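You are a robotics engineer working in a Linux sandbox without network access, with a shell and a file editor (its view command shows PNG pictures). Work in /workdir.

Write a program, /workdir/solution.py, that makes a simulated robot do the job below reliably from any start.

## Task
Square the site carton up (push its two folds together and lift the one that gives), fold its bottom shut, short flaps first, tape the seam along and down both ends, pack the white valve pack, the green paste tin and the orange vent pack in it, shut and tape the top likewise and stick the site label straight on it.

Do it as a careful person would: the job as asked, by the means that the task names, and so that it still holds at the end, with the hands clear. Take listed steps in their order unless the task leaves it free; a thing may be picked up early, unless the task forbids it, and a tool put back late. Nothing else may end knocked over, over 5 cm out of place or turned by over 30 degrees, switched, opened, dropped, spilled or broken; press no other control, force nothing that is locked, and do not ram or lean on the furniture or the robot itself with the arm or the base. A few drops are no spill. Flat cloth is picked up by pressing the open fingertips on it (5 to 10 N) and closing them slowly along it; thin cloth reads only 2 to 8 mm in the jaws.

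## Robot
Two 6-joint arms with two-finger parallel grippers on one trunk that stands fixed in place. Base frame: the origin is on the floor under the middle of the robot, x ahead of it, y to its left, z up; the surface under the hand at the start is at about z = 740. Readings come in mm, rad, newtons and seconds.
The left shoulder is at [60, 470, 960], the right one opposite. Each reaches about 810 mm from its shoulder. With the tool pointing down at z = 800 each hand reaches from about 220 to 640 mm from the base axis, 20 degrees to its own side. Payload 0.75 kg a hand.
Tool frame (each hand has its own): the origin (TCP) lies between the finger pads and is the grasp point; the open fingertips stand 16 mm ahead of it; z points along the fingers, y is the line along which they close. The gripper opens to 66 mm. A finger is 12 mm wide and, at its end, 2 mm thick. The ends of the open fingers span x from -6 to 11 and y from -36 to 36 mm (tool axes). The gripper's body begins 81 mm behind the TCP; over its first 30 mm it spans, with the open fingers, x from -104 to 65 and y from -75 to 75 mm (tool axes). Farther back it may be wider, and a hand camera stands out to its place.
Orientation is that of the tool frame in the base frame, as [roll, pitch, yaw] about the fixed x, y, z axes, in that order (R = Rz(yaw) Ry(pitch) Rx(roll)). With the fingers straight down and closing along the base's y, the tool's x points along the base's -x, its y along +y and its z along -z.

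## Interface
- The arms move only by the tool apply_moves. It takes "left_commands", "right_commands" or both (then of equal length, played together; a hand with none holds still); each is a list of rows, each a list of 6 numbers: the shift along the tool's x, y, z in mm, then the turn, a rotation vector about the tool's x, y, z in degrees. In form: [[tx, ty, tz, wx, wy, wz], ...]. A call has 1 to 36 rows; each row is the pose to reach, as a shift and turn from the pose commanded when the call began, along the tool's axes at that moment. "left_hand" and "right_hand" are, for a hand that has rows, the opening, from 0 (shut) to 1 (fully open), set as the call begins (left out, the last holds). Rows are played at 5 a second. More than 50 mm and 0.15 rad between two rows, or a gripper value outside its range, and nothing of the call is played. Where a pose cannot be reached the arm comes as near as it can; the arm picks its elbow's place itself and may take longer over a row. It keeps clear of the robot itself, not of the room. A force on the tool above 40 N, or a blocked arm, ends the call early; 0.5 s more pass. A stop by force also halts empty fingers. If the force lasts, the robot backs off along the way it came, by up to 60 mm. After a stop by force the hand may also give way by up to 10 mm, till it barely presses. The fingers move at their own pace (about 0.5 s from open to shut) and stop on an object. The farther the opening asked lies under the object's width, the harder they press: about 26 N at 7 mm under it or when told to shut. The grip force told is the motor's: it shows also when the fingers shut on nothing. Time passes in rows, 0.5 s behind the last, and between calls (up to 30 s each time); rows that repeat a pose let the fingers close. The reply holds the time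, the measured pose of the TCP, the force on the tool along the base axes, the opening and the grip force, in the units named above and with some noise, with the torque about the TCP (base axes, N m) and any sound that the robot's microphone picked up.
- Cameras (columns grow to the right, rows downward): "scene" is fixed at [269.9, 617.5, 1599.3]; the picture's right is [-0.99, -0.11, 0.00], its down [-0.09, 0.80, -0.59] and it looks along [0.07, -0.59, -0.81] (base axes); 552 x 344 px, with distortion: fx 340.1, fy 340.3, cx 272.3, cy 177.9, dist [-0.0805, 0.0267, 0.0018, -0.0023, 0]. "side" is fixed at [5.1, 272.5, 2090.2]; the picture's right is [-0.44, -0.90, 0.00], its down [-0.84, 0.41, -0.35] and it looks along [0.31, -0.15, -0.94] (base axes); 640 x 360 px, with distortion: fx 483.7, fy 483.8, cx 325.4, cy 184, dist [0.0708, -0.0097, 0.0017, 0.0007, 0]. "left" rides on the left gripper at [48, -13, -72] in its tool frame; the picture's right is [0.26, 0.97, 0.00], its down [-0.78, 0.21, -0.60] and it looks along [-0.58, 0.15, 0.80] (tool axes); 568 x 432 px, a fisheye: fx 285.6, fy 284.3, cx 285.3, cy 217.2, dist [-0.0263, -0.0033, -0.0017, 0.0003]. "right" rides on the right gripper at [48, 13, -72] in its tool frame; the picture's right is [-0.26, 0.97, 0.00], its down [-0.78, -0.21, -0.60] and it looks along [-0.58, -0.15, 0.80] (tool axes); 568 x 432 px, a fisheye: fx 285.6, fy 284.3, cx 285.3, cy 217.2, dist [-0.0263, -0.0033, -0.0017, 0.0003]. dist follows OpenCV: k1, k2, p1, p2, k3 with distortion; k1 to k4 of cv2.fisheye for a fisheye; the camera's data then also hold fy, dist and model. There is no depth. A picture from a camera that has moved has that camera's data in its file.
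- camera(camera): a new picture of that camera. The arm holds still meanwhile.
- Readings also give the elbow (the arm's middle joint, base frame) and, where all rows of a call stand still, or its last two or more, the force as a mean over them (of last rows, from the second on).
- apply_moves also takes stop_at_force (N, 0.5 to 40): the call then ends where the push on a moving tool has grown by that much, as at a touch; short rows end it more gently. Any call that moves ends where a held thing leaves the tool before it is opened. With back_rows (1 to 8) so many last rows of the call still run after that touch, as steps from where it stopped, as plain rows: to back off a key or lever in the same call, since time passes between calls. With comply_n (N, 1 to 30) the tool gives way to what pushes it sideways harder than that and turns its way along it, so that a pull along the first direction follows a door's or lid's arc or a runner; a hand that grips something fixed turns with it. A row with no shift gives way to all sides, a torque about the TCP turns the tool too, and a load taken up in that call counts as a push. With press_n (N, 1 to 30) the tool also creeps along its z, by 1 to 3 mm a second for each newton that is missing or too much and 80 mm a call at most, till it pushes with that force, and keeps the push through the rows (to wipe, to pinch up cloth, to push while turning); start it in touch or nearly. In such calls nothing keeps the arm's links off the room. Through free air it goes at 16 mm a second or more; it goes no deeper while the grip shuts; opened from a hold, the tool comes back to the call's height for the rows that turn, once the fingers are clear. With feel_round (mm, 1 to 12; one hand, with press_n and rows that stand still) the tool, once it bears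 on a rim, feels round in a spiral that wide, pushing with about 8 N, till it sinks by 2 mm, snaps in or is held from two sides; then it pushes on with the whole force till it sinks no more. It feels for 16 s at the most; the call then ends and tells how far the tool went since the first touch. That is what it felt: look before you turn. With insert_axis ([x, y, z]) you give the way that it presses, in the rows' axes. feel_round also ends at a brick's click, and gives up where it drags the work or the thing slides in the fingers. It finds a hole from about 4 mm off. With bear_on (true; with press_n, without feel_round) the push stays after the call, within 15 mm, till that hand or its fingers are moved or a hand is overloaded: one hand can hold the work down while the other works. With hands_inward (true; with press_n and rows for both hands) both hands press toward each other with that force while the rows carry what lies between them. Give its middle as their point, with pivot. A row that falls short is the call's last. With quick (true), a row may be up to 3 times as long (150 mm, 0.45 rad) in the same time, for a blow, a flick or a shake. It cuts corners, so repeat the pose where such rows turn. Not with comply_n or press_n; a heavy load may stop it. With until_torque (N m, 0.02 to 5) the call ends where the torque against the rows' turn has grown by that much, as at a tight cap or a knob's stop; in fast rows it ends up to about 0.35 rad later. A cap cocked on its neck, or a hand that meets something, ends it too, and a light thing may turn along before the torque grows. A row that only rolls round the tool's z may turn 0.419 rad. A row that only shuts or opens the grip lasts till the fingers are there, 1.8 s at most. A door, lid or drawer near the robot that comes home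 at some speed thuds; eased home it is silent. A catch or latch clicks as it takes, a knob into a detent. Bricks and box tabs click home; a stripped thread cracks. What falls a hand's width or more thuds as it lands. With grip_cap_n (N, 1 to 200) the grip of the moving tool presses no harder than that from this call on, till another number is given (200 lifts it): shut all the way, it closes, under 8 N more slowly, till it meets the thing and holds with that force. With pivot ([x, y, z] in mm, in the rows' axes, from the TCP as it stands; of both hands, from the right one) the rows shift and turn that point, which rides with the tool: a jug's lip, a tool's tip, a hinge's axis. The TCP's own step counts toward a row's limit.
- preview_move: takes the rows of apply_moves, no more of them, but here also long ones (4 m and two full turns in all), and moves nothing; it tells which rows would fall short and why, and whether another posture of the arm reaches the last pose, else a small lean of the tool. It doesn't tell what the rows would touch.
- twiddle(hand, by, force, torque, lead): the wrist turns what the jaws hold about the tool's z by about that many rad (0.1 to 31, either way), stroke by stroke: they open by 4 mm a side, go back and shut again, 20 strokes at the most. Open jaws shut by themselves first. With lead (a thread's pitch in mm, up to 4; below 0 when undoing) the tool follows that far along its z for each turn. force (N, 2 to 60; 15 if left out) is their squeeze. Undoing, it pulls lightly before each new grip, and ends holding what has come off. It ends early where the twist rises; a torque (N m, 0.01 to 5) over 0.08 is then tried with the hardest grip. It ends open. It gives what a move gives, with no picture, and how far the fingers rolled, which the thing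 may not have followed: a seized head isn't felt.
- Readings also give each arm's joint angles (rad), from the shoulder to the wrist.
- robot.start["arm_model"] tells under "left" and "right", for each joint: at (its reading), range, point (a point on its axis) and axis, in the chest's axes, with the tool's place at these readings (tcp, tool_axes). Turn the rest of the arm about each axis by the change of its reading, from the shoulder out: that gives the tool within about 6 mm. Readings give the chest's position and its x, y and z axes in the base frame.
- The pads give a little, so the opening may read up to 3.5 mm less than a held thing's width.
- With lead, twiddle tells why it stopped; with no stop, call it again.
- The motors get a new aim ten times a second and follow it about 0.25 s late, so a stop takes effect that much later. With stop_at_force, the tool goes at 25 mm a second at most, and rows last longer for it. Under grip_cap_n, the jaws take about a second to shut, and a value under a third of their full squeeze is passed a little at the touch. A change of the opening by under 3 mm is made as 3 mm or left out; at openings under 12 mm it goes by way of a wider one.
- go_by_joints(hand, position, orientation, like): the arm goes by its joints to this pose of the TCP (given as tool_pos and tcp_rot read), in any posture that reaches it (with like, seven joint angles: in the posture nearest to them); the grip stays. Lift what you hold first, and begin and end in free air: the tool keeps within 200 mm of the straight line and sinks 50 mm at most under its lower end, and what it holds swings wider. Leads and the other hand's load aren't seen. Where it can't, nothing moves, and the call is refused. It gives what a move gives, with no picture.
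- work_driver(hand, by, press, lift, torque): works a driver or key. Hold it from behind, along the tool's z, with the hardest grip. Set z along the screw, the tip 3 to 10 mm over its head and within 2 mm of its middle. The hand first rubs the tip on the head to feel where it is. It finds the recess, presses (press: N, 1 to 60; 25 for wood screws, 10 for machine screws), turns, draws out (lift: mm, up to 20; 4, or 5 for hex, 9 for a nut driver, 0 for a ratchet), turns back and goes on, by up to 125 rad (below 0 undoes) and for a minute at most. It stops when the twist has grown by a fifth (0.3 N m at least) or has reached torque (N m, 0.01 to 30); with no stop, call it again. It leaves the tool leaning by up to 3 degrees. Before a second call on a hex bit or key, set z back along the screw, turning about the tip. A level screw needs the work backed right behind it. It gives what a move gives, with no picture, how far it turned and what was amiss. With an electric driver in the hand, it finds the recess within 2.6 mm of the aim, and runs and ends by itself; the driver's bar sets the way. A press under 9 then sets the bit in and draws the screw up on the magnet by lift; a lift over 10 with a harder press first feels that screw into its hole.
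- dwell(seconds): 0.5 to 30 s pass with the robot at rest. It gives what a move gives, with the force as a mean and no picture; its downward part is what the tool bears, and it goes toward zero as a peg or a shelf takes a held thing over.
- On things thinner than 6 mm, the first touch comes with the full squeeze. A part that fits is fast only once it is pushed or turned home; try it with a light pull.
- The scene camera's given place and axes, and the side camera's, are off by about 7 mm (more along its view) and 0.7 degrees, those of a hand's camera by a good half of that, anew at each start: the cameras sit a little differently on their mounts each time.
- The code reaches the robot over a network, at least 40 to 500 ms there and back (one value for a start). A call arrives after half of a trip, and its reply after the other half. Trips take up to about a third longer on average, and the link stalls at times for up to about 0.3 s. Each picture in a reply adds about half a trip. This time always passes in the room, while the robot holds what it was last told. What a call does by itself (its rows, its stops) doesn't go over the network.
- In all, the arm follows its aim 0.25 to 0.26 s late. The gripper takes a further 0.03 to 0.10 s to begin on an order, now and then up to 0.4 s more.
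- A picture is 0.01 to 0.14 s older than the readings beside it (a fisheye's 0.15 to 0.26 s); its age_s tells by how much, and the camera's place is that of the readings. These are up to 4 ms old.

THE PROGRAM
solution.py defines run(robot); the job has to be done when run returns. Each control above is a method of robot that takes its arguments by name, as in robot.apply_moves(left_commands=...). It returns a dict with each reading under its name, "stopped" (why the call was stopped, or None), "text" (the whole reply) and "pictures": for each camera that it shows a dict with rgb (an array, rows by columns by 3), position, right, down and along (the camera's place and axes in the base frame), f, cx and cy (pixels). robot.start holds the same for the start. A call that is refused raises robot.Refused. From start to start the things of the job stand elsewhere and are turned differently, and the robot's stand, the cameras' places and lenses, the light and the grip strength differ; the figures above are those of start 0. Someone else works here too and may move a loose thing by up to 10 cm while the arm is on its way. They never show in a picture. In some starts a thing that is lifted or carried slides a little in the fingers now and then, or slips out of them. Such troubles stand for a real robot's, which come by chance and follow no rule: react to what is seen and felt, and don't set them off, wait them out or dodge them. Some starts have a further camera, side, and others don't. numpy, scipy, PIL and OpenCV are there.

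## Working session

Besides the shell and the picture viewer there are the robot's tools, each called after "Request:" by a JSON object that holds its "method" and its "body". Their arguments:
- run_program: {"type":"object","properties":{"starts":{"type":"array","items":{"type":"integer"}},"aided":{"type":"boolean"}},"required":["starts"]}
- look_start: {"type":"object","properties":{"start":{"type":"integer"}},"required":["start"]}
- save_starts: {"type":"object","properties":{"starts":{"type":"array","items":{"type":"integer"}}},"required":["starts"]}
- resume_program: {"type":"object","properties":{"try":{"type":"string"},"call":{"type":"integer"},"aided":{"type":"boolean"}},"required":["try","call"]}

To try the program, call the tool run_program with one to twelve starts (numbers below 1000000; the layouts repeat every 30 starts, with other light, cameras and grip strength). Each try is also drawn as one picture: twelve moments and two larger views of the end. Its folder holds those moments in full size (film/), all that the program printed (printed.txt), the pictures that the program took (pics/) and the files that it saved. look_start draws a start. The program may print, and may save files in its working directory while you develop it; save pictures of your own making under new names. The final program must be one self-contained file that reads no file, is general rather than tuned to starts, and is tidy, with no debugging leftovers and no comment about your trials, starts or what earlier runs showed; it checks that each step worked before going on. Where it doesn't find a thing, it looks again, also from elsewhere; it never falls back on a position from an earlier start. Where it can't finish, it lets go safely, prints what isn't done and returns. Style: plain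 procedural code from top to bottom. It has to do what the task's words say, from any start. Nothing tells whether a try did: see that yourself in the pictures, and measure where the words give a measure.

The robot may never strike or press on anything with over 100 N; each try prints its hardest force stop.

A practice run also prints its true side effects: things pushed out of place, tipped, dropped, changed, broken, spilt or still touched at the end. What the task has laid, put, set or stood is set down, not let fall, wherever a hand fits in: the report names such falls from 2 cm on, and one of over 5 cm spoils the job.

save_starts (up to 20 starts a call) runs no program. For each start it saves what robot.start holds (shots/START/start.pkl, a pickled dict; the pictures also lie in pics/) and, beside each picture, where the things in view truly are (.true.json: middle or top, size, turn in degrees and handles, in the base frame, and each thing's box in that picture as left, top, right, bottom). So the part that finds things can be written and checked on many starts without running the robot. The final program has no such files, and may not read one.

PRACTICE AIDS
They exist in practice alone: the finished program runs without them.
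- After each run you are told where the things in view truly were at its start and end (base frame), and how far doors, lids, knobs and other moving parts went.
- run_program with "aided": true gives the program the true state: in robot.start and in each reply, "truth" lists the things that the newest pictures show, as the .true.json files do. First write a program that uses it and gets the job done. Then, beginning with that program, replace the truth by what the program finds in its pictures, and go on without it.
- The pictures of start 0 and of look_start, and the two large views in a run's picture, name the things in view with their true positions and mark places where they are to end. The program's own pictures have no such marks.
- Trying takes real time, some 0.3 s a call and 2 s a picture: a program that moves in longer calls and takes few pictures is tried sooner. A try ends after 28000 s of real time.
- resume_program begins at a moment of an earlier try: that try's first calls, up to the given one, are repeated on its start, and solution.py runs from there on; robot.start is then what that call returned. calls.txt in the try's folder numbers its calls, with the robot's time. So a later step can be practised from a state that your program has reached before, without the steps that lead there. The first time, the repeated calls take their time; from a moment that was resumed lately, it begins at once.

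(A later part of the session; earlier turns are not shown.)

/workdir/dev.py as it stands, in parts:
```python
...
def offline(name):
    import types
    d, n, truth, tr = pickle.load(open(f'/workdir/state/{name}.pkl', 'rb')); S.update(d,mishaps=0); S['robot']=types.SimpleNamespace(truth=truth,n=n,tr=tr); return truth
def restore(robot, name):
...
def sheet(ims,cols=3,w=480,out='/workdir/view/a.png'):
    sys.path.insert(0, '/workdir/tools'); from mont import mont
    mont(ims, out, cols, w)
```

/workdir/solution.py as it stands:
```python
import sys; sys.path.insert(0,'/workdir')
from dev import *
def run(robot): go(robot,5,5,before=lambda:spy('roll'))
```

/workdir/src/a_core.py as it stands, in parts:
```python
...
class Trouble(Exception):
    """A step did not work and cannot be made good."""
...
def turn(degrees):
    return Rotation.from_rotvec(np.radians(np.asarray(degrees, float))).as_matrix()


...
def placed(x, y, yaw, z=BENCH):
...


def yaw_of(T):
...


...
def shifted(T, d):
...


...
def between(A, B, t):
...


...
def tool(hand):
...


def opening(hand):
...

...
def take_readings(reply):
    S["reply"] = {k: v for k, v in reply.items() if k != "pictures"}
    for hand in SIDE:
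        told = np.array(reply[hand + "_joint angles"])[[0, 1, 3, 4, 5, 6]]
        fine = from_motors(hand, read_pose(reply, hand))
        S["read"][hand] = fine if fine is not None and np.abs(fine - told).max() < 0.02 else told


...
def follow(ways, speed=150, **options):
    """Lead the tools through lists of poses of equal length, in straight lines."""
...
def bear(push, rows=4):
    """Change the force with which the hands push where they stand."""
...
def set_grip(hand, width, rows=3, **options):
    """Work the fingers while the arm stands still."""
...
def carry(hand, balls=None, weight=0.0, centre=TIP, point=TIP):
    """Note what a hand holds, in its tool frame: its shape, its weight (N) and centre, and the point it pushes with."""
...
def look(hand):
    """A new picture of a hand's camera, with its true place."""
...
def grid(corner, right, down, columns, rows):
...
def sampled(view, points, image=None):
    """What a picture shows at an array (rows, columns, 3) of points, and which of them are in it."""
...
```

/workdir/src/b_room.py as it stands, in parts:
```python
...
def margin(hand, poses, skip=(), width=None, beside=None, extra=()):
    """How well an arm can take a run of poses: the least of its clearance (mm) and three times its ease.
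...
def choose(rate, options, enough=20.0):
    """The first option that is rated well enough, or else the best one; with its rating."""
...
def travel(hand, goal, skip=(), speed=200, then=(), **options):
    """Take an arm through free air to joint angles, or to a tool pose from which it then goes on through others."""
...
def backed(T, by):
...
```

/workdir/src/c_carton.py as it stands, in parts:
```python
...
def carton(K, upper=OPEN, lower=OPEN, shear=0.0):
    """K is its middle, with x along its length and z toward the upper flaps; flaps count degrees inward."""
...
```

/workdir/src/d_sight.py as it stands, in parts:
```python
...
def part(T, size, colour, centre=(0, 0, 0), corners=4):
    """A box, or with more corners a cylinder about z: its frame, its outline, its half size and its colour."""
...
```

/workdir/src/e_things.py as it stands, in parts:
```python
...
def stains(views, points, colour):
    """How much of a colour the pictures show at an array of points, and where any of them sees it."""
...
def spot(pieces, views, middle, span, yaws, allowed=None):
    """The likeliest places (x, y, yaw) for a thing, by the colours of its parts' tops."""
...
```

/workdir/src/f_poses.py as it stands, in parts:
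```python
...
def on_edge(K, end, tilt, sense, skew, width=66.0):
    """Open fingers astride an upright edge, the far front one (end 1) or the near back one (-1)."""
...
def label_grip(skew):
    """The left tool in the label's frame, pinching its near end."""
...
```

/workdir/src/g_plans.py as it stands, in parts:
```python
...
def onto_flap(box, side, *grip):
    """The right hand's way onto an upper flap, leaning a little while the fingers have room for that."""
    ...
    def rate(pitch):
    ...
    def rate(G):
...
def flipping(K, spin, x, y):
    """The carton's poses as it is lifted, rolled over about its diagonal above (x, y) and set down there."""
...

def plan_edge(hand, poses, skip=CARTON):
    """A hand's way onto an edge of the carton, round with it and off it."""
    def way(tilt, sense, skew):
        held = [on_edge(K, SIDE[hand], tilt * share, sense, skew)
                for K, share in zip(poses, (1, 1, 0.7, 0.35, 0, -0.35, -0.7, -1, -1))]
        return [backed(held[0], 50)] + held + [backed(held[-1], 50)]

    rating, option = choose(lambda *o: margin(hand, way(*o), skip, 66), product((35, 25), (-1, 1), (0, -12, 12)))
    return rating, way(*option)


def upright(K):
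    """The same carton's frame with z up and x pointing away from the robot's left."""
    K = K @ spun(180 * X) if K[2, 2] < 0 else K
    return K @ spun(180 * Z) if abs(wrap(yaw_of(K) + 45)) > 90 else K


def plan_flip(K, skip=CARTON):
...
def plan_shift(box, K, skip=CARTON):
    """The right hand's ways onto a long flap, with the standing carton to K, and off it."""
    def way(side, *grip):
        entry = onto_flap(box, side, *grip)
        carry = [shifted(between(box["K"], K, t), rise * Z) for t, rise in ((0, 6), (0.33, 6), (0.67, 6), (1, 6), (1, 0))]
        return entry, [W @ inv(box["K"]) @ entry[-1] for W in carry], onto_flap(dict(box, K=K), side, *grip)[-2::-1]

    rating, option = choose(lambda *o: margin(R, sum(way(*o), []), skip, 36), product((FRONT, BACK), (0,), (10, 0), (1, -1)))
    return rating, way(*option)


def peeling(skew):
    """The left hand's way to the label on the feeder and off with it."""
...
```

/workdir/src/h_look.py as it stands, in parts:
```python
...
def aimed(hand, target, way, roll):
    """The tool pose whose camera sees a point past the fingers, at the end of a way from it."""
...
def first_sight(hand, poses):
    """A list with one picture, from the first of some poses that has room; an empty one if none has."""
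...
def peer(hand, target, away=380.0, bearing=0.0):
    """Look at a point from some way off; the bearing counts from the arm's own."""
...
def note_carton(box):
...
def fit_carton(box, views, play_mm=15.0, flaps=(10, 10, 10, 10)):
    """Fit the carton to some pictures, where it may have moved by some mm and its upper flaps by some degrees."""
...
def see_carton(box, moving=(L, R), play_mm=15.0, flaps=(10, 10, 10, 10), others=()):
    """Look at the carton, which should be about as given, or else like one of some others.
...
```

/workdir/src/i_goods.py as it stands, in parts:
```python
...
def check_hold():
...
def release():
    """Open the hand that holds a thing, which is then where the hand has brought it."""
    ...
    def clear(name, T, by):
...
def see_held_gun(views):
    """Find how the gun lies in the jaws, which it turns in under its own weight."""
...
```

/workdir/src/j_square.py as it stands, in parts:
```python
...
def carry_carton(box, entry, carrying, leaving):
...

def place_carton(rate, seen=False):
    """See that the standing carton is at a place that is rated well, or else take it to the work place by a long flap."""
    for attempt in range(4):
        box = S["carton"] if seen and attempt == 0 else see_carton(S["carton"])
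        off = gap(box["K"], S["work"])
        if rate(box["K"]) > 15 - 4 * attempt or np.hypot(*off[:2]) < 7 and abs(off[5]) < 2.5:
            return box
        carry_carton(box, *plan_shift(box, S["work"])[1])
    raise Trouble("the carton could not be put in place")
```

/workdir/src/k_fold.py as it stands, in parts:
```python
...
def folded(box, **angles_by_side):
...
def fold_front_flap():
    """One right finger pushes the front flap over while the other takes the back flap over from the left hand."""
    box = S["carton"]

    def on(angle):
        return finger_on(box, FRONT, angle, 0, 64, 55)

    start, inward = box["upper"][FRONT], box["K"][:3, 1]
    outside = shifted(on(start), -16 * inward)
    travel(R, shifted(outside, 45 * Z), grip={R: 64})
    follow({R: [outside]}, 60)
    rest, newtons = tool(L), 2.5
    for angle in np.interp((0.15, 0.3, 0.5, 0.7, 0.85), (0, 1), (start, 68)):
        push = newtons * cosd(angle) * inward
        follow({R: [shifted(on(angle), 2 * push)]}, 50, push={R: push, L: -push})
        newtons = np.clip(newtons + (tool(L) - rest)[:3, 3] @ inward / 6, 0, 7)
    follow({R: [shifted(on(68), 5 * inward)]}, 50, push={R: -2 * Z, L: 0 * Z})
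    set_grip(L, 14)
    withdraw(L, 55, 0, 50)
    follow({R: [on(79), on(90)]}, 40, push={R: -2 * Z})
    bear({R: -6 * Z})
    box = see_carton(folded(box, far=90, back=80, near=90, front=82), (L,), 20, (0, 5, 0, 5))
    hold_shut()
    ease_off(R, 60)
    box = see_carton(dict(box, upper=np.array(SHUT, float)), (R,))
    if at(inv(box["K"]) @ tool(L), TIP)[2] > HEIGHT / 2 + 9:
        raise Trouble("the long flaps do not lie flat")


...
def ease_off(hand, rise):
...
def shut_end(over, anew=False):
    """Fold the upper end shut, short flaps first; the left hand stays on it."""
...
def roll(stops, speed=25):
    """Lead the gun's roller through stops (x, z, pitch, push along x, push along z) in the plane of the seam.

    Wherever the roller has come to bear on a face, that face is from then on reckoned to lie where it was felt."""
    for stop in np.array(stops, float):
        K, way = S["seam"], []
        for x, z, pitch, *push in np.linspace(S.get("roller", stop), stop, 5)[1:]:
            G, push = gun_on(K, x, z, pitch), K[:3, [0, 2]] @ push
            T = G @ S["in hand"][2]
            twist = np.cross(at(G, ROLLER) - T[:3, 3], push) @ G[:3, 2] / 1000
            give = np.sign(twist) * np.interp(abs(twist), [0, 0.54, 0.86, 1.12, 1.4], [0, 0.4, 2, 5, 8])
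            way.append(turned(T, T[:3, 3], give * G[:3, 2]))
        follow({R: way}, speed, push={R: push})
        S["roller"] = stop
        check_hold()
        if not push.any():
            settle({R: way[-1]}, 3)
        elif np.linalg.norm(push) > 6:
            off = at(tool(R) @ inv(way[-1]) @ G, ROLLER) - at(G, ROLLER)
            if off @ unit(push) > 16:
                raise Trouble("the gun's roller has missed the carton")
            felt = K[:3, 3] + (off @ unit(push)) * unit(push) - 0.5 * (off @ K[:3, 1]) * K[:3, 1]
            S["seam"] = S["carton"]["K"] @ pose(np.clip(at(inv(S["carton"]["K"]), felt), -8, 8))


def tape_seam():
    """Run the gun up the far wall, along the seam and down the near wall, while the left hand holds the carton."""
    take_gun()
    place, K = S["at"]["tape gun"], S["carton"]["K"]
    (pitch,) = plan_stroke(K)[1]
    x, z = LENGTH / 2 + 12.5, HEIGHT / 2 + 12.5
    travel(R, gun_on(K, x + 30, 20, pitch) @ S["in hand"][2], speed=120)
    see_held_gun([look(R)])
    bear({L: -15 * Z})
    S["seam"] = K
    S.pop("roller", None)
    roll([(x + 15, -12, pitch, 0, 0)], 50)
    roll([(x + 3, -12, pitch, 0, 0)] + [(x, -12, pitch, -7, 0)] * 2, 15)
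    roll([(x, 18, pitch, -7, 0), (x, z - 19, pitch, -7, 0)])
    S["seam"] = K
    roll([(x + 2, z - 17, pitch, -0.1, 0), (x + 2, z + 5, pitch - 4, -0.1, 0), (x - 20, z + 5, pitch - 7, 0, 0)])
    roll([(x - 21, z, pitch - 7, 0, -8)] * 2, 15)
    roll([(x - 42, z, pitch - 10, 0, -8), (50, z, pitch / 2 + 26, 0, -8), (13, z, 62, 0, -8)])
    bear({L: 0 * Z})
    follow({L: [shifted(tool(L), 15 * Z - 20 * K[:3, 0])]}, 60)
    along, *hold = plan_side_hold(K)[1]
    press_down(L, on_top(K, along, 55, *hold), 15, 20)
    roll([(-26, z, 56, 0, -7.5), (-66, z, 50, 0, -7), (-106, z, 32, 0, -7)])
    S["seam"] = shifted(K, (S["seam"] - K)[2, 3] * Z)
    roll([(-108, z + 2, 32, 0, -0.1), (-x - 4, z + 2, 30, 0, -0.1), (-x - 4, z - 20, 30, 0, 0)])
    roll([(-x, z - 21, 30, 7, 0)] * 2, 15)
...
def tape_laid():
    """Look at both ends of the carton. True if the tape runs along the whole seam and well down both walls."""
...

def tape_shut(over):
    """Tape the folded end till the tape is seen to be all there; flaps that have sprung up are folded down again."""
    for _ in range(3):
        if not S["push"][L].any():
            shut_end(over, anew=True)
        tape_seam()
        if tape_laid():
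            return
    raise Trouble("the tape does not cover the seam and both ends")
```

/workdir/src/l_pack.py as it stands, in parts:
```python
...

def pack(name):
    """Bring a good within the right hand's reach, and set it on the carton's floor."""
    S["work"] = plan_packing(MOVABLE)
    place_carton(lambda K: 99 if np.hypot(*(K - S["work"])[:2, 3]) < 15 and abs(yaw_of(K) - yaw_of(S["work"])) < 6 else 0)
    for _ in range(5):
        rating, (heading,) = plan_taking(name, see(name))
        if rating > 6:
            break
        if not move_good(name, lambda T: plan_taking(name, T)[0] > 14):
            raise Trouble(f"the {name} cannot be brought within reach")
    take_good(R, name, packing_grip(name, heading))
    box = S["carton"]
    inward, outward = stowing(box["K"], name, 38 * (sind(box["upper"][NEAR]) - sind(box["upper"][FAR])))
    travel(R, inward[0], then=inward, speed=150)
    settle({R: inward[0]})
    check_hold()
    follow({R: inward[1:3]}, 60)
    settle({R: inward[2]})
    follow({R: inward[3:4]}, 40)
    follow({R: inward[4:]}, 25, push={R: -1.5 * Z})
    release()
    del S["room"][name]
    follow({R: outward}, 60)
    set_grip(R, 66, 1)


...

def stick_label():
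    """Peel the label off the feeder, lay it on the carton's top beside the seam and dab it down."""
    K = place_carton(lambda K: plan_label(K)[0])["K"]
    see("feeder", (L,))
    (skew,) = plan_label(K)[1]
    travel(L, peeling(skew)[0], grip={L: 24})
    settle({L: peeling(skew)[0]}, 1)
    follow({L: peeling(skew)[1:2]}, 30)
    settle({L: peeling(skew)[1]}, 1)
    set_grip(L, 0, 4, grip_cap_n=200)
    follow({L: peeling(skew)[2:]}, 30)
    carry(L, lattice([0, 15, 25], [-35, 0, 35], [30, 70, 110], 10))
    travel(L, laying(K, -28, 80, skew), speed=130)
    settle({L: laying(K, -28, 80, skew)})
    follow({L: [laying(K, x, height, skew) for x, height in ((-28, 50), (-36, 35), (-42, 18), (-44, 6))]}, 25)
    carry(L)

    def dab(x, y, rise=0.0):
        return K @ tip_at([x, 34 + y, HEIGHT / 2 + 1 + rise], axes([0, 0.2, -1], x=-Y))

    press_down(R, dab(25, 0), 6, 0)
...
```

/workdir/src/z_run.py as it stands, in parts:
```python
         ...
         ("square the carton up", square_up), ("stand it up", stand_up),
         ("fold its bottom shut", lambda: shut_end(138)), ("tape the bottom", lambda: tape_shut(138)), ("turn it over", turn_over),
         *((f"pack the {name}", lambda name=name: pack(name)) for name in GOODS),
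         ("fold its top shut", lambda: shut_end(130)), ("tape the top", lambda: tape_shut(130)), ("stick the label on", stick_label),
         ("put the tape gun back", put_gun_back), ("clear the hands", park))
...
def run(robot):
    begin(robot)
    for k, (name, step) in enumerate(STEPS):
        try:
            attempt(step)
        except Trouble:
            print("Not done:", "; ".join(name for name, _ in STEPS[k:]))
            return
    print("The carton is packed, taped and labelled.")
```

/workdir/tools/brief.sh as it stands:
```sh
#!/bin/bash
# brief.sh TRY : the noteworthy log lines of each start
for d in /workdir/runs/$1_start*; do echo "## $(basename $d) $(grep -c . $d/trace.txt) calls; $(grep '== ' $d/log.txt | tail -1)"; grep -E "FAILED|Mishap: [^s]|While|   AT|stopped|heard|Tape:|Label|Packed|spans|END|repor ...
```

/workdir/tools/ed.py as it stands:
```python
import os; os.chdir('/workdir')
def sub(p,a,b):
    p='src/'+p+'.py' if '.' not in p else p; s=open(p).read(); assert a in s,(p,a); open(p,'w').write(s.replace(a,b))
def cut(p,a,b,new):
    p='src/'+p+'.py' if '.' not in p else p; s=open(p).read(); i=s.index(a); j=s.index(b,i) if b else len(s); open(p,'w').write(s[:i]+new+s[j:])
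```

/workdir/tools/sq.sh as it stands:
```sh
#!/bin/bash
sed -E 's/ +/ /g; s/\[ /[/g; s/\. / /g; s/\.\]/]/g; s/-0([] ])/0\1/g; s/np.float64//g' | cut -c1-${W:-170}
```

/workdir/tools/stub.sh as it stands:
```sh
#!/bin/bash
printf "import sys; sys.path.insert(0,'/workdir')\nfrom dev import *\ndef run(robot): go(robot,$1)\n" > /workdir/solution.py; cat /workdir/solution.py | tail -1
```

```bash
cd /workdir && grep -n -A12 "^def fit\|^def part\|^def likeness" src/d_sight.py | cut -c1-170 | head -50; cat > /tmp/e.py <<'E'
import sys; sys.path.insert(0,'/workdir/tools')
from ed import *
sub('k_fold','''    roll([(x - 21, z, pitch - 7, 0, -8)] * 2, 15)
''','''    see_held_gun([look(R)])
    roll([(x - 21, z + 5, pitch - 7, 0, 0)] + [(x - 21, z, pitch - 7, 0, -8)] * 2, 15)
''')
cut('k_fold','def tape_shut',None,'''def tape_shut(end, over):
    """Tape the folded end till the tape is seen to be all there; flaps that have sprung up are folded down again."""
    while S.setdefault(end, 0) < 3:
        if not S["push"][L].any():
            shut_end(over, anew=True)
        tape_seam()
        S[end] += 1
        if tape_laid():
            return
    if min(see_carton(S["carton"], others=[folded(S["carton"], back=45, front=45)])["upper"]) < 80:
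        raise Trouble("the tape does not hold the flaps down")
    S["doubts"].append(f"the tape on the {end} was not seen along the whole seam and down both ends")
''')
sub('z_run','tape_shut(138)','tape_shut("bottom", 138)'); sub('z_run','tape_shut(130)','tape_shut("top", 130)')
sub('a_core','mishaps=0)','mishaps=0, doubts=[])')
sub('z_run','''    print("The carton is packed, taped and labelled.")''','''    print("Not done for certain: " + "; ".join(S["doubts"]) if S["doubts"] else "The carton is packed, taped and labelled.")''')
sub('dev.py','S.update(d,mishaps=0)','S.update(d,mishaps=0,doubts=[])')
# carrying by the edges
cut('g_plans','def plan_edge','def upright','''def plan_edge(hand, poses, skip=CARTON):
    """A hand's way onto an edge of the carton, along with it and off it; it rolls on the edge as the carton turns over."""
    def way(tilt, sense, skew):
        held = [on_edge(K, SIDE[hand], tilt * share, sense, skew) for K, share in zip(poses, shares)]
        return [backed(held[0], 50)] + held + [backed(held[-1], 50)]

    shares = [1] * len(poses) if poses[-1][2, 2] > 0 else (1, 1, 0.7, 0.35, 0, -0.35, -0.7, -1, -1)
    rating, option = choose(lambda *o: margin(hand, way(*o), skip, 66), product((35, 25), (-1, 1), (0, -12, 12)))
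    return rating, way(*option)


def shifting(K, goal):
    return [K] + [shifted(between(K, goal, t), 6 * Z) for t in (0, 0.33, 0.67, 1)] + [goal]


''')
sub('g_plans','''        carry = [shifted(between(box["K"], K, t), rise * Z) for t, rise in ((0, 6), (0.33, 6), (0.67, 6), (1, 6), (1, 0))]
        return entry, [W @ inv(box["K"]) @ entry[-1] for W in carry], onto_flap(dict(box, K=K), side, *grip)[-2::-1]
''','''        carrying = [W @ inv(box["K"]) @ entry[-1] for W in shifting(box["K"], K)[1:]]
        return entry, carrying, onto_flap(dict(box, K=K), side, *grip)[-2::-1]
''')
sub('g_plans','''    rating, option = choose(lambda *o: margin(R, sum(way(*o), []), skip, 36), product((FRONT, BACK), (0,), (10, 0), (1, -1)))
''','''    def rate(side, *grip):
        return margin(R, sum(way(side, *grip), []), skip, 36) if abs(box["upper"][side]) < 17 else -99.0

    rating, option = choose(rate, product((FRONT, BACK), (0,), (10, 0), (1, -1)))
''')
cut('j_square','def place_carton',None,'''def carry_by_edges(poses, newtons):
    """Squeeze the carton between both hands by two upright edges, and take it through some poses."""
    def squeeze(K, newtons, down=0.0):
        return {hand: -s * newtons * K[:3, :3] @ DIAGONAL - down * Z for hand, s in SIDE.items()}

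    ways = {hand: plan_edge(hand, poses)[1] for hand in SIDE}
    for hand, way in ways.items():
        travel(hand, way[0], grip={hand: 66})
    follow({hand: way[1:2] for hand, way in ways.items()}, 40, push=squeeze(poses[0], 0))
    bear(squeeze(poses[0], newtons), 5)
    for k in range(1, len(poses)):
        follow({hand: [way[k + 1]] for hand, way in ways.items()}, 90 if k < len(poses) - 1 else 30,
               push=squeeze(poses[k], newtons))
    bear(squeeze(poses[-1], newtons / 2, 3))
    bear(squeeze(poses[-1], 0), 5)
    follow({hand: way[-1:] for hand, way in ways.items()}, 50)


def place_carton(rate, seen=False):
    """See that the standing carton is at a place that is rated well, or else take it toward the work place."""
    for attempt in range(4):
        box = S["carton"] if seen and attempt == 0 else see_carton(S["carton"])
        off = gap(box["K"], S["work"])
        if rate(box["K"]) > 15 - 5 * attempt or np.hypot(*off[:2]) < 7 and abs(off[5]) < 2.5:
            return box
        rating, way = plan_shift(box, S["work"])
        if rating > 0:
            carry_carton(box, *way)
            continue
        rating, (poses,) = choose(lambda poses: min(plan_edge(hand, poses)[0] for hand in SIDE),
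                                  [(shifting(box["K"], between(box["K"], S["work"], t)),) for t in (1, 0.7, 0.4)], 5)
        if rating < 0:
            break
        carry_by_edges(poses, 12 if max(min(box["upper"]), min(box["lower"])) > 80 else 4)
        note_carton(dict(box, K=poses[-1]))
    if rate(S["carton"]["K"]) < 0:
        raise Trouble("the carton could not be put in place")
    return see_carton(S["carton"])


# ---------------------------------------------------------------- turning the carton over

def turn_over():
    """Roll the carton over between both hands, onto its taped end."""
    if "ways up" in S and min(see_carton(S["carton"], play_mm=22, others=S["ways up"])["lower"]) > 80:
        return
    box = place_carton(lambda K: plan_flip(K)[0] + 10, seen=True)
    poses = flipping(box["K"], *plan_flip(box["K"])[1])
    S["ways up"] = [box, carton(upright(poses[-1]), OPEN, SHUT)]
    carry_by_edges(poses, 15)
    see_carton(S["ways up"][1], play_mm=22, flaps=(12, 12, 12, 12))
''')
E
python3 /tmp/e.py; for t in 064 065 066 067; do grep -A4 "turn it over" runs/${t}_start2/log.txt | W=200 tools/sq.sh; done
```

```text
20:def likeness(shades, colour):
21-    low, high = COLOURS[colour]
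22-    return np.clip(np.minimum(shades - low, high - shades) / [0.08, 0.08, 0.2] + 0.5, 0, 1).prod(-1)
23-
24-
25-def balance(views):
26-    """Take each camera's colour of the bench as its neutral."""
27-    points = grid([360, -600, BENCH], 12 * X, 12 * Y, 25, 78)
28-    for name in {view["name"] for view in views}:
29-        seen = np.vstack([shades[inside] for view in views if view["name"] == name
30-                          for shades, inside in [sampled(view, points)]]).astype(np.float32)
31-        seen = seen[(seen.min(1) > 60) & (seen.max(1) < 1.45 * seen.min(1))]
32-        S["white"][name] = np.median(seen, 0)
--
52:def part(T, size, colour, centre=(0, 0, 0), corners=4):
53-    """A box, or with more corners a cylinder about z: its frame, its outline, its half size and its colour."""
54-    a = (np.arange(corners) + 0.5) * 360 / corners
55-    ring = np.column_stack([cosd(a), sind(a)]) * (np.sqrt(2) if corners == 4 else 1.01)
56-    return T @ pose(centre), ring * np.array(size[:2]) / 2, np.array(size, float) / 2, colour
57-
58-
59-def as_blocks(parts):
60-    return [(inv(T), half) for T, _, half, _ in parts]
61-
62-
63-def first_hits(eye, points, blocks):
64-    """For each block and point: at what share of the way from the eye to the point its ray meets the block."""
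--
133:def fit(shape, guess, spread, views, skip=(), doubt=15.0, spacing=12.0):
134-    """Adjust the numbers of a shape till its rims lie on those in the pictures.
135-
136-    Returns the numbers, the share of the outline that was found, and how far each number may be off."""
137-    guess, spread = np.array(guess, float), np.array(spread, float)
138-    numbers, others, found, sure = guess.copy(), room(("bench", "stand", *skip)), 0.0, np.diag(spread ** -2.0)
139-    for span in [d for d in (doubt, doubt, doubt / 2, doubt / 4) if d > 4] + [3.0, 3.0]:
140-        parts, rows = shape(numbers), []
141-        nudged = [shape(numbers + d) for d in np.eye(len(numbers)) * 0.05]
142-        for view in views:
143-            scale = view["f"] / np.linalg.norm(parts[0][0][:3, 3] - view["place"][:3, 3])
144-            reach = int(np.clip(span * scale, 3, 30))
145-            rim = rim_profiles(parts, view, others, reach, spacing)
 353 == 6 turn it over t=885
 359 place_carton share 0.87 K [407 -140 866] -33 err [0.2 -0.2 0.2] [0 0 0.2] upper [90 90 90 90] true [90 90 90 90] shear 1/0
 365 turn_over:16 L lag[0.1 0.5 0.7] F[-4 6 2] w44.4 R lag[-0.8 -0.5 0 ] F[1 -1 3] w43.8 K[0 0 0][0 0 0] up[nan 90 90 90] sh0
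 367 turn_over:17 L lag[-2 -2.9 1.9] F[-4 7 -1] w42.0 R lag[-2.8 4.6 -0.2] F[3 -5 2] w44.0 K[-3 0 0][0 0 1] up[nan 90 90 90] sh0
 369 turn_over:19 L lag[-7.2 -3.9 -3.7] F[-1 4 -5] w44.4 R lag[-3 6.9 -1.3] F[2 -4 -6] w44.0 K[-5 2 30][-3 -1 2] up[nan 90 90 90] sh0
 353 == 6 turn it over t=885
 359 place_carton share 0.87 K [407 -140 866] -33 err [0.2 -0.2 0.2] [0 0 0.2] upper [90 90 90 90] true [90 90 90 90] shear 1/0
 365 turn_over:16 L lag[0.2 0.3 0.5] F[-4 6 3] w44.4 R lag[-0.9 -0.5 0.4] F[0 -1 4] w43.8 K[0 0 0][0 0 0] up[90 90 90 90] sh0
 367 turn_over:17 L lag[-4.6 -4.9 1.8] F[-2 8 -4] w44.0 R lag[-3.8 5.8 0.1] F[4 -12 2] w44.7 K[-4 0 0][0 0 1] up[90 90 90 90] sh0
 369 turn_over:21 L lag[-7.1 -3 -4.2] F[-3 9 -5] w44.2 R lag[-4.4 8.3 -0.6] F[3 -10 -5] w44.7 K[-5 3 37][-1 0 2] up[90 90 90 90] sh0
 353 == 6 turn it over t=885
 359 place_carton share 0.87 K [407 -140 866] -33 err [0.2 -0.2 0.2] [0 0 0.2] upper [90 90 90 90] true [90 90 90 90] shear 1/0
 365 turn_over:16 L lag[0.2 0.3 0.5] F[-4 6 3] w44.4 R lag[-0.9 -0.5 0.4] F[0 -1 4] w43.8 K[0 0 0][0 0 0] up[90 90 90 90] sh0
 367 turn_over:17 L lag[-4.3 -3.7 1.2] F[-3 10 -4] w44.0 R lag[-4 6.4 0.5] F[3 -11 2] w44.4 K[-5 0 0][0 0 1] up[90 90 90 90] sh0
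 369 turn_over:21 L lag[-7.1 -2.6 -4.5] F[-3 9 -5] w44.0 R lag[-4.6 8.4 -1 ] F[3 -10 -5] w44.7 K[-5 3 37][-1 0 1] up[90 90 90 90] sh0
 353 == 6 turn it over t=885
 359 place_carton share 0.87 K [407 -140 866] -33 err [0.2 -0.2 0.2] [0 0 0.2] upper [90 90 90 90] true [90 90 90 90] shear 1/0
 365 turn_over:16 L lag[-0.4 0.2 0.7] F[-4 6 2] w65.6 R lag[-0.1 -0.4 1 ] F[1 -1 4] w65.8 K[0 0 0][0 0 0] up[90 90 90 90] sh0
 367 turn_over:17 L lag[-5.5 -5.1 2 ] F[-4 10 -3] w66.0 R lag[-3.4 6.4 0.8] F[3 -11 2] w66.0 K[-4 0 1][0 0 2] up[90 90 90 90] sh0
 369 turn_over:21 L lag[-8 -3.7 -4.6] F[-3 8 -5] w66.0 R lag[-4.3 8.1 -0.2] F[4 -10 -5] w66.0 K[-6 2 36][-2 0 3] up[90 90 90 90] sh0
```

```bash
cd /workdir && cat > /tmp/e.py <<'E'
import sys; sys.path.insert(0,'/workdir/tools')
from ed import *
sub('j_square','''    bear(squeeze(poses[0], newtons), 5)
''','''    bear(squeeze(poses[0], newtons), 5)
    for hand in SIDE:
        carry(hand, np.zeros((0, 4)))
''')
sub('j_square','''    bear(squeeze(poses[-1], newtons / 2, 3))
''','''    for hand in SIDE:
        carry(hand)
    bear(squeeze(poses[-1], newtons / 2, 3))
''')
sub('l_pack','''def pack(name):
    """Bring a good within the right hand's reach, and set it on the carton's floor."""
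''','''def seen_inside(name):
    """Whether a look into the open carton from above shows a good in it."""
    K = S["carton"]["K"]
    views = first_sight(R, (aimed(R, at(K, [0, 15, -HEIGHT / 2]), away * turn(heading * Z) @ turn(slope * Y) @ X, roll)
                            for away, slope, heading, roll in product((300, 340), (84, 76), (35, 10, 60), (0, 30, -30))))
    score = spot(THINGS[name][:1], views, K[:3, 3], np.full(2, 130), list(yaw_of(K) + np.arange(-90, 90, 15)),
                 lambda points: (np.abs(at(inv(K), points)[..., :2]) < [95, 60]).all(2))[0][0]
    print("Packed", name, score)
    return score > 0.2


def pack(name):
    """Bring a good within the right hand's reach, and set it on the carton's floor."""
''')
sub('l_pack','''    for _ in range(5):
        rating, (heading,) = plan_taking''','''    if S["mishaps"] and seen_inside(name):
        S["room"].pop(name, None)
        return
    for _ in range(5):
        rating, (heading,) = plan_taking''')
sub('l_pack','''    release()
    del S["room"][name]
    follow({R: outward}, 60)
    set_grip(R, 66, 1)
''','''    check_hold()
    release()
    del S["room"][name]
    follow({R: outward}, 60)
    if not seen_inside(name):
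        print("Packed NOT SEEN")
''')
cut('l_pack','def stick_label','    K = place_carton','''def see_label():
    """The label's place (x, y, turn) on the carton's top, or None if it is not there."""
    views = [view for hand in SIDE for view in peer(hand, at(S["carton"]["K"], HEIGHT / 2 * Z), 320)]
    K = note_carton(fit_carton(S["carton"], views)[0])["K"]
    place, share, _ = fit(lambda p: [part(K @ placed(*p, HEIGHT / 2), (114, 76, 1), "white")], [0, 32, 0], [20, 20, 10], views, CARTON, 20)
    print("Label", place, share)
    return place if share > 0.4 else None


def stick_label():
    """Peel the label off the feeder, lay it on the carton's top beside the seam and dab it down."""
''')
sub('l_pack','''    follow({L: peeling(skew)[2:]}, 30)
''','''    follow({L: peeling(skew)[2:]}, 30)
    print("Label in hand", opening(L), stains([look(L)], at(tool(L) @ inv(label_grip(skew)), grid([-25, -25, 0], 5 * X, 5 * Y, 12, 11)), "white")[0].mean())
''')
sub('l_pack','''    ease_off(R, 60)
''','''    ease_off(R, 60)
    see_label()
''')
E
python3 /tmp/e.py; tools/stub.sh "0,14,retry=True"
timeout 500 python3 tools/dry.py 9 2>&1 | tail -8 | cut -c1-200
```

```text
def run(robot): go(robot,0,14,retry=True)
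9 pics 48 1:79/1 2:92/0 3:34/0 4:122/1 5:138/1 6:56/2 
   FAILED 7 KeyError('rgb') tones:15 < stains:29 < spot:43 < seen_inside:44 < pack:77 < <lambda>:19 < <module>:35
     square_up/open_fold r:tape gun 4; turn_over r:carton 3
```

```bash
cd /workdir && grep -n "tape_laid" tools/dry.py | cut -c1-260
```

```text
28:for k,v in dict(swing_flaps=lambda b,v:b,tape_laid=lambda *a:True).items(): G[k]=v
```

Request:
{"method": "run_program", "body": {"starts": [9,10,11,12], "aided": true}}

```text
start 9: the program ran to its end; ended at 1857 s after 824 calls; force stops 0; side effects: none; picture: runs/073_start9/film.png
truly, at the start (base frame, mm): white valve pack middle [384.0, 36.0, 759.0], turned -36.0 degrees; site carton inside top [461.0, -220.0, 818.0], turned -74.0 degrees; green paste tin middle [350.0, 196.0, 758.0], turned 153.0 degrees; orange vent pack middle [520.0, 145.0, 756.0], turned -163.0 degrees; site label middle [580.0, 0.0, 815.0], turned -90.0 degrees; site carton left bottom flap middle [413.0, -198.0, 748.0], turned to 0.0 degrees (shut 90.0, open 0.0); site carton front bottom flap middle [419.0, -233.0, 742.0], turned to 0.0 degrees (shut 90.0, open 0.0); site carton back bottom flap middle [461.0, -377.0, 751.0], turned to 0.0 degrees (shut 90.0, open 0.0); site carton left wall middle [494.0, -174.0, 748.0], turned to 2.0 degrees (shut 90.0, open 0.0); site carton right bottom flap middle [475.0, -409.0, 744.0], turned to -0.0 degrees (shut 90.0, open 0.0); site carton back wall middle [547.0, -351.0, 751.0], turned to 178.0 degrees (shut 90.0, open 0.0); site carton left top flap middle [576.0, -150.0, 748.0], turned to 0.0 degrees (shut 90.0, open 0.0); site carton front top flap middle [589.0, -182.0, 742.0], turned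 to 0.0 degrees (shut 90.0, open 0.0); site carton back top flap middle [632.0, -326.0, 751.0], turned to 0.0 degrees (shut 90.0, open 0.0); label feeder middle [606.0, 0.0, 777.0], turned -90.0 degrees; blue tape gun middle [500.0, -558.0, 769.0], turned 17.0 degrees
truly, at the end (base frame, mm): site carton middle [488.0, -111.0, 792.0], turned -35.0 degrees; white valve pack middle [398.0, -120.0, 766.0], turned -123.0 degrees; site carton inside top [444.0, -174.0, 748.0], turned -35.0 degrees; green paste tin middle [513.0, -182.0, 765.0], turned 144.0 degrees; orange vent pack middle [455.0, -150.0, 759.0], turned -123.0 degrees; site label middle [459.0, -144.0, 845.0], turned -124.0 degrees; blue tape gun middle [501.0, -560.0, 769.0], turned 17.0 degrees; site carton back top flap middle [418.0, -203.0, 843.0], turned to 90.2 degrees (shut 90.0, open 0.0); site carton back wall middle [396.0, -234.0, 792.0], turned to 88.3 degrees (shut 90.0, open 0.0); site carton right top flap middle [503.0, -213.0, 839.0], turned to 89.9 degrees (shut 90.0, open 0.0)
truly, parts that move: site carton left bottom flap turns from 90 (shut) to 0 (open) degrees: 0 at the start, 0 to 137.7 on the way, 89.7 at the end; site carton front bottom flap turns from 90 (shut) to 0 (open) degrees: 0 at the start, -5.8 to 90.3 on the way, 90 at the end; site carton back bottom flap turns from 90 (shut) to 0 (open) degrees: 0 at the start, -0.9 to 90.3 on the way, 90 at the end; site carton left wall turns from 90 (shut) to 0 (open) degrees: 2 at the start, 2 to 135 on the way, 91.7 at the end; site carton right bottom flap turns from 90 (shut) to 0 (open) degrees: -0 at the start, -0 to 132 on the way, 89.7 at the end; site carton back wall turns from 90 (shut) to 0 (open) degrees: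 178 at the start, 45 to 178 on the way, 88.3 at the end; site carton left top flap turns from 90 (shut) to 0 (open) degrees: 0 at the start, 0 to 129.9 on the way, 89.9 at the end; site carton front top flap turns from 90 (shut) to 0 (open) degrees: 0 at the start, -0.3 to 90.3 on the way, 90.3 at the end

start 10: the program ran to its end; ended at 1796 s after 904 calls; force stops 0; side effects: none; picture: runs/073_start10/film.png
truly, at the start (base frame, mm): site carton middle [465.0, -25.0, 742.0], turned -90.0 degrees; white valve pack middle [434.0, 189.0, 759.0], turned 125.0 degrees; site carton inside top [420.0, -25.0, 818.0], turned -90.0 degrees; green paste tin middle [552.0, 355.0, 758.0], turned 177.0 degrees; orange vent pack middle [342.0, 299.0, 756.0], turned 30.0 degrees; site label middle [580.0, 200.0, 815.0], turned -90.0 degrees; site carton front bottom flap middle [376.0, -25.0, 742.0], turned to 0.0 degrees (shut 90.0, open 0.0); site carton left bottom flap middle [380.0, 10.0, 748.0], turned to 0.0 degrees (shut 90.0, open 0.0); site carton back bottom flap middle [376.0, -175.0, 751.0], turned to 0.0 degrees (shut 90.0, open 0.0); label feeder middle [606.0, 200.0, 777.0], turned -90.0 degrees; site carton right bottom flap middle [380.0, -210.0, 744.0], turned to -0.0 degrees (shut 90.0, open 0.0); site carton left wall middle [465.0, 10.0, 748.0], turned to 2.0 degrees (shut 90.0, open 0.0); site carton back wall middle [465.0, -175.0, 751.0], turned to 178.0 degrees (shut 90.0, open 0.0); site carton right wall middle [465.0, -210.0, 744.0], turned to 2.0 degrees (shut 90.0, open 0.0); site carton left top flap middle [550.0, 10.0, 748.0], turned to 0.0 degrees (shut 90.0, open 0.0); site carton front top flap middle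 [554.0, -25.0, 742.0], turned to 0.0 degrees (shut 90.0, open 0.0)
truly, at the end (base frame, mm): site carton middle [474.0, -95.0, 792.0], turned -42.0 degrees; white valve pack middle [381.0, -100.0, 766.0], turned 51.0 degrees; site carton inside top [423.0, -152.0, 748.0], turned -42.0 degrees; green paste tin middle [494.0, -168.0, 765.0], turned 157.0 degrees; orange vent pack middle [439.0, -135.0, 759.0], turned 49.0 degrees; site label middle [442.0, -125.0, 845.0], turned -131.0 degrees; blue tape gun middle [471.0, -430.0, 769.0], turned 10.0 degrees; site carton back top flap middle [396.0, -180.0, 843.0], turned to 90.1 degrees (shut 90.0, open 0.0); site carton right top flap middle [478.0, -200.0, 839.0], turned to 90.0 degrees (shut 90.0, open 0.0); site carton back wall middle [371.0, -209.0, 792.0], turned to 89.7 degrees (shut 90.0, open 0.0)
truly, parts that move: site carton front bottom flap turns from 90 (shut) to 0 (open) degrees: 0 at the start, -8.8 to 90.3 on the way, 90 at the end; site carton left bottom flap turns from 90 (shut) to 0 (open) degrees: 0 at the start, 0 to 131.5 on the way, 89.7 at the end; site carton back bottom flap turns from 90 (shut) to 0 (open) degrees: 0 at the start, -0.3 to 90.3 on the way, 90 at the end; site carton right bottom flap turns from 90 (shut) to 0 (open) degrees: -0 at the start, -0 to 130.6 on the way, 89.7 at the end; site carton left wall turns from 90 (shut) to 0 (open) degrees: 2 at the start, 2 to 135 on the way, 90.3 at the end; site carton back wall turns from 90 (shut) to 0 (open) degrees: 178 at the start, 45 to 178 on the way, 89.7 at the end; site carton right wall turns from 90 (shut) to 0 (open) degrees: 2 at the start, 2 to 135 on the way, 90.3 at the end; site carton left top flap turns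 from 90 (shut) to 0 (open) degrees: 0 at the start, 0 to 127.8 on the way, 90 at the end

start 11: the program ran to its end; ended at 2180 s after 1038 calls; force stops 0; side effects: none; picture: runs/073_start11/film.png
truly, at the start (base frame, mm): site carton middle [305.0, -123.0, 742.0], turned -92.0 degrees; white valve pack middle [342.0, 182.0, 759.0], turned -178.0 degrees; site carton inside top [261.0, -121.0, 818.0], turned -92.0 degrees; green paste tin middle [393.0, 345.0, 758.0], turned -134.0 degrees; orange vent pack middle [323.0, 102.0, 756.0], turned 90.0 degrees; site label middle [495.0, 132.0, 815.0], turned -72.0 degrees; site carton left wall middle [307.0, -88.0, 748.0], turned to 2.0 degrees (shut 90.0, open 0.0); site carton left top flap middle [392.0, -91.0, 748.0], turned to 0.0 degrees (shut 90.0, open 0.0); site carton front top flap middle [394.0, -127.0, 742.0], turned to 0.0 degrees (shut 90.0, open 0.0); site carton left bottom flap middle [222.0, -85.0, 748.0], turned to 0.0 degrees (shut 90.0, open 0.0); site carton front bottom flap middle [217.0, -119.0, 742.0], turned to 0.0 degrees (shut 90.0, open 0.0); site carton back wall middle [299.0, -273.0, 751.0], turned to 178.0 degrees (shut 90.0, open 0.0); site carton back top flap middle [388.0, -276.0, 751.0], turned to 0.0 degrees (shut 90.0, open 0.0); label feeder middle [519.0, 140.0, 777.0], turned -72.0 degrees; site carton back bottom flap middle [210.0, -269.0, 751.0], turned to 0.0 degrees (shut 90.0, open 0.0); blue tape gun middle [392.0, -494.0, 769.0], turned 24.0 degrees
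truly, at the end (base frame, mm): site carton middle [455.0, -89.0, 792.0], turned -39.0 degrees; white valve pack middle [368.0, -98.0, 766.0], turned -128.0 degrees; site carton inside top [407.0, -149.0, 748.0], turned -39.0 degrees; green paste tin middle [481.0, -171.0, 765.0], turned -160.0 degrees; orange vent pack middle [423.0, -130.0, 759.0], turned 51.0 degrees; site label middle [426.0, -122.0, 845.0], turned -129.0 degrees; blue tape gun middle [408.0, -494.0, 769.0], turned 35.0 degrees; site carton back top flap middle [383.0, -179.0, 843.0], turned to 90.2 degrees (shut 90.0, open 0.0); site carton right top flap middle [464.0, -195.0, 839.0], turned to 89.9 degrees (shut 90.0, open 0.0); site carton back wall middle [359.0, -209.0, 792.0], turned to 90.3 degrees (shut 90.0, open 0.0)
truly, parts that move: site carton left wall turns from 90 (shut) to 0 (open) degrees: 2 at the start, 2 to 135 on the way, 89.7 at the end; site carton left top flap turns from 90 (shut) to 0 (open) degrees: 0 at the start, 0 to 127.6 on the way, 89.9 at the end; site carton front top flap turns from 90 (shut) to 0 (open) degrees: 0 at the start, -0.6 to 90.3 on the way, 90.3 at the end; site carton left bottom flap turns from 90 (shut) to 0 (open) degrees: 0 at the start, 0 to 130.8 on the way, 89.7 at the end; site carton front bottom flap turns from 90 (shut) to 0 (open) degrees: 0 at the start, -4.7 to 90.3 on the way, 90 at the end; site carton back wall turns from 90 (shut) to 0 (open) degrees: 178 at the start, 45 to 178 on the way, 90.3 at the end; site carton back top flap turns from 90 (shut) to 0 (open) degrees: 0 at the start, -1.6 to 90.3 on the way, 90.2 at the end; site carton back bottom flap turns from 90 (shut) to 0 (open) degrees: 0 at the start, 0 to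 90.3 on the way, 90 at the end

start 12: the program ran to its end; ended at 1224 s after 583 calls; force stops 0; side effects: none; picture: runs/073_start12/film.png
truly, at the start (base frame, mm): site carton middle [474.0, -156.0, 742.0], turned -65.0 degrees; white valve pack middle [567.0, 278.0, 759.0], turned -44.0 degrees; site carton inside top [433.0, -175.0, 818.0], turned -65.0 degrees; green paste tin middle [476.0, 77.0, 758.0], turned -139.0 degrees; orange vent pack middle [399.0, 293.0, 756.0], turned -46.0 degrees; site label middle [595.0, 101.0, 815.0], turned -110.0 degrees; site carton left bottom flap middle [382.0, -160.0, 748.0], turned to 0.0 degrees (shut 90.0, open 0.0); site carton front bottom flap middle [393.0, -193.0, 742.0], turned to 0.0 degrees (shut 90.0, open 0.0); site carton left wall middle [459.0, -124.0, 748.0], turned to 2.0 degrees (shut 90.0, open 0.0); site carton left top flap middle [536.0, -89.0, 748.0], turned to 0.0 degrees (shut 90.0, open 0.0); site carton back bottom flap middle [456.0, -330.0, 751.0], turned to 0.0 degrees (shut 90.0, open 0.0); site carton front top flap middle [554.0, -119.0, 742.0], turned to 0.0 degrees (shut 90.0, open 0.0); site carton back wall middle [536.0, -293.0, 751.0], turned to 178.0 degrees (shut 90.0, open 0.0)
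truly, at the end (base frame, mm): site carton middle [371.0, -214.0, 866.0], turned -34.0 degrees; white valve pack middle [567.0, 278.0, 759.0], turned -44.0 degrees; site carton inside top [414.0, -150.0, 911.0], turned -34.0 degrees; green paste tin middle [494.0, 119.0, 758.0], turned -113.0 degrees; orange vent pack middle [399.0, 293.0, 756.0], turned -46.0 degrees; site label middle [595.0, 101.0, 815.0], turned -110.0 degrees; site carton front bottom flap middle [392.0, -182.0, 917.0], turned to 90.3 degrees (shut 90.0, open 0.0); site carton right bottom flap middle [473.0, -191.0, 913.0], turned to 90.0 degrees (shut 90.0, open 0.0); site carton right wall middle [505.0, -212.0, 866.0], turned to 91.2 degrees (shut 90.0, open 0.0); blue tape gun middle [585.0, -596.0, 769.0], turned 4.0 degrees
truly, parts that move: site carton left bottom flap turns from 90 (shut) to 0 (open) degrees: 0 at the start, 0 to 140.3 on the way, 90 at the end; site carton front bottom flap turns from 90 (shut) to 0 (open) degrees: 0 at the start, -7.9 to 90.3 on the way, 90.3 at the end; site carton left wall turns from 90 (shut) to 0 (open) degrees: 2 at the start, 2 to 135 on the way, 91.2 at the end; site carton left top flap turns from 90 (shut) to 0 (open) degrees: 0 at the start, 0 to 0 on the way, -0 at the end; site carton back bottom flap turns from 90 (shut) to 0 (open) degrees: 0 at the start, -0.7 to 90.3 on the way, 90.3 at the end; site carton front top flap turns from 90 (shut) to 0 (open) degrees: 0 at the start, 0 to 4.4 on the way, 1.1 at the end; site carton back wall turns from 90 (shut) to 0 (open) degrees: 178 at the start, 45 to 178 on the way, 88.8 at the end; site carton right bottom flap turns from 90 (shut) to 0 (open) degrees: -0 at the start, -0 to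 136.1 on the way, 90 at the end
```

```bash
cd /workdir; sed -i 's/tape_laid=lambda \*a:True)/tape_laid=lambda *a:True,seen_inside=lambda *a:True,see_label=lambda *a:np.zeros(3),label_in_hand=lambda *a:True)/' tools/dry.py; N=30 W=130 tools/brief.sh 073
```

```text
## 073_start10 904 calls;  902 == 14 clear the hands t=1786
 128 spans 347.1 349.3
 316 [ ['heard: snap'] lay_gun/travel ]
 332 Tape: 227 mm along the seam, and down the ends 4 mm and 62 mm
 404 [ ['heard: snap'] lay_gun/travel ]
 420 Tape: 227 mm along the seam, and down the ends 64 mm and 62 mm
 514 Packed valve pack 0.4
 565 Packed paste tin 0.9
 622 Packed vent pack 0.6
 746 [ ['heard: snap, rip'] tape_seam/roll ]
 778 [ ['heard: snap, rip'] tape_seam/roll ]
 785 [ ['heard: snap'] lay_gun/travel ]
 801 Tape: 227 mm along the seam, and down the ends 70 mm and 70 mm
 820 Label in hand 0.0 0.0001623332
 881 Label [-3. 32.3 0.4] 0.9
 904 END t=1796
## 073_start11 1038 calls; 1036 == 14 clear the hands t=2171
 145 spans 345.9 349.0
 165 [row 5 (right hand): the held thing left the tool square_up/fold_over ]
 353 [ ['heard: snap'] lay_gun/travel ]
 368 Tape: 227 mm along the seam, and down the ends 64 mm and 64 mm
 466 Packed valve pack 0.3
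 517 Packed paste tin 0.9
 571 Packed vent pack 0.6
 705 [ ['heard: snap, rip'] tape_seam/roll ]
 728 [ ['heard: snap, rip'] tape_seam/roll ]
 735 [ ['heard: snap'] lay_gun/travel ]
 751 Tape: 227 mm along the seam, and down the ends 70 mm and 26 mm
 788 [ ['heard: snap, rip'] tape_seam/roll ]
 824 [ ['heard: snap'] lay_gun/travel ]
 840 Tape: 227 mm along the seam, and down the ends 70 mm and 30 mm
 885 [ ['heard: snap, rip'] tape_seam/roll ]
 905 [ ['heard: snap, rip'] tape_seam/roll ]
 912 [ ['heard: snap'] lay_gun/travel ]
 928 Tape: 227 mm along the seam, and down the ends 70 mm and 30 mm
 952 Label in hand 0.2 0.0055840965
1013 Label [-1.9 32.2 -0.1] 0.9
1038 END t=2180
## 073_start12 583 calls;  265 == 5 tape the bottom t=530
 123 spans 344.7 348.8
 315 Mishap: the gun's roller has missed the carton
 315 AT roll:150 < tape_seam:181 < tape_shut:222 < attempt:63
 323 [ ['heard: snap'] lay_gun/travel ]
 401 Mishap: the gun's roller has missed the carton
 401 AT roll:150 < tape_seam:181 < tape_shut:222 < attempt:63
 409 [ ['heard: snap'] lay_gun/travel ]
 486 Mishap: the gun's roller has missed the carton
 486 AT roll:150 < tape_seam:181 < tape_shut:222 < attempt:63
 494 [ ['heard: snap'] lay_gun/travel ]
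 563 Mishap: the gun's roller has missed the carton
 563 AT roll:150 < tape_seam:181 < tape_shut:222 < attempt:63
 571 [ ['heard: snap'] lay_gun/travel ]
 582 FAILED Trouble('too many mishaps') attempt:72 < go:141
## 073_start9 824 calls;  822 == 14 clear the hands t=1847
 126 spans 345.7 348.6
 145 [row 4 (right hand): the held thing left the tool square_up/fold_over ]
 146 [row 3 (right hand): the held thing left the tool square_up/fold_over ]
 328 [ ['heard: snap'] lay_gun/travel ]
 343 Tape: 227 mm along the seam, and down the ends 64 mm and 62 mm
 437 Packed valve pack 0.4
 487 Packed paste tin 0.9
 539 Packed vent pack 0.7
 671 [ ['heard: snap, rip'] tape_seam/roll ]
 709 [ ['heard: snap'] lay_gun/travel ]
 724 Tape: 227 mm along the seam, and down the ends 50 mm and 70 mm
 743 Label in hand 0.0 0.08783567
 803 Label [-1.5 32.3 0.5] 0.9
 824 END t=1857
```

```bash
cd /workdir; cat tools/fake.py | head -20 | cut -c1-220; cat > tools/ends.py <<'E'
import sys; sys.path.insert(0,'/workdir')
from dev import *
ims=[]
for a in sys.argv[1:]:
    tr,n=a.split(':'); box,views,_,_,St,truth,_=pickle.load(open(f'/workdir/runs/{tr}/fit{n}.pkl','rb')); S.clear(); S.update(St)
    K=fit_carton(box,views,20)[0]['K']; row=[]
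    for v in views:
        end=SIDE[v['name']]
        top=sampled(v,grid(at(K,[end*(LENGTH/2-50),-60,HEIGHT/2]),K[:3,1]*.75,end*K[:3,0]*.75,160,67))[0]
        row.append(np.vstack([top,sampled(v,grid(at(K,[end*LENGTH/2,-60,HEIGHT/2]),K[:3,1]*.75,-Z*.75,160,148))[0]])[:,:,::-1])
    ims.append(np.hstack(row).copy()); cv2.putText(ims[-1],a[9:]+' far|near',(2,12),0,.45,(255,255,255))
sheet(ims,3,320)
E
python3 tools/ends.py 073_start11:751 073_start11:840 073_start11:928 073_start9:724 073_start10:801 073_start10:332
```

```text
import sys; sys.path.insert(0,'/workdir')
import dev; from dev import *
class Fake:
    class Refused(Exception): pass
    def __init__(s,tr,n,hook=None): s.tr=tr; s.n=n; s.hook=hook; s.truth={}
    def __getattr__(s,k):
        def g(**kw):
            s.n+=1; kind,r=pickle.load(open(f'/workdir/runs/{s.tr}/replies/{s.n}.pkl','rb'))
            if kind=='camera' and 'scene' in r['pictures']: return g(**kw)
            assert kind==k,(s.n,kind,k)
            for t in r.get('truth') or []: s.truth[t['name']]=dict(t,call=s.n)
            if s.hook: s.hook(k,kw,r)
            return r
        return g
```

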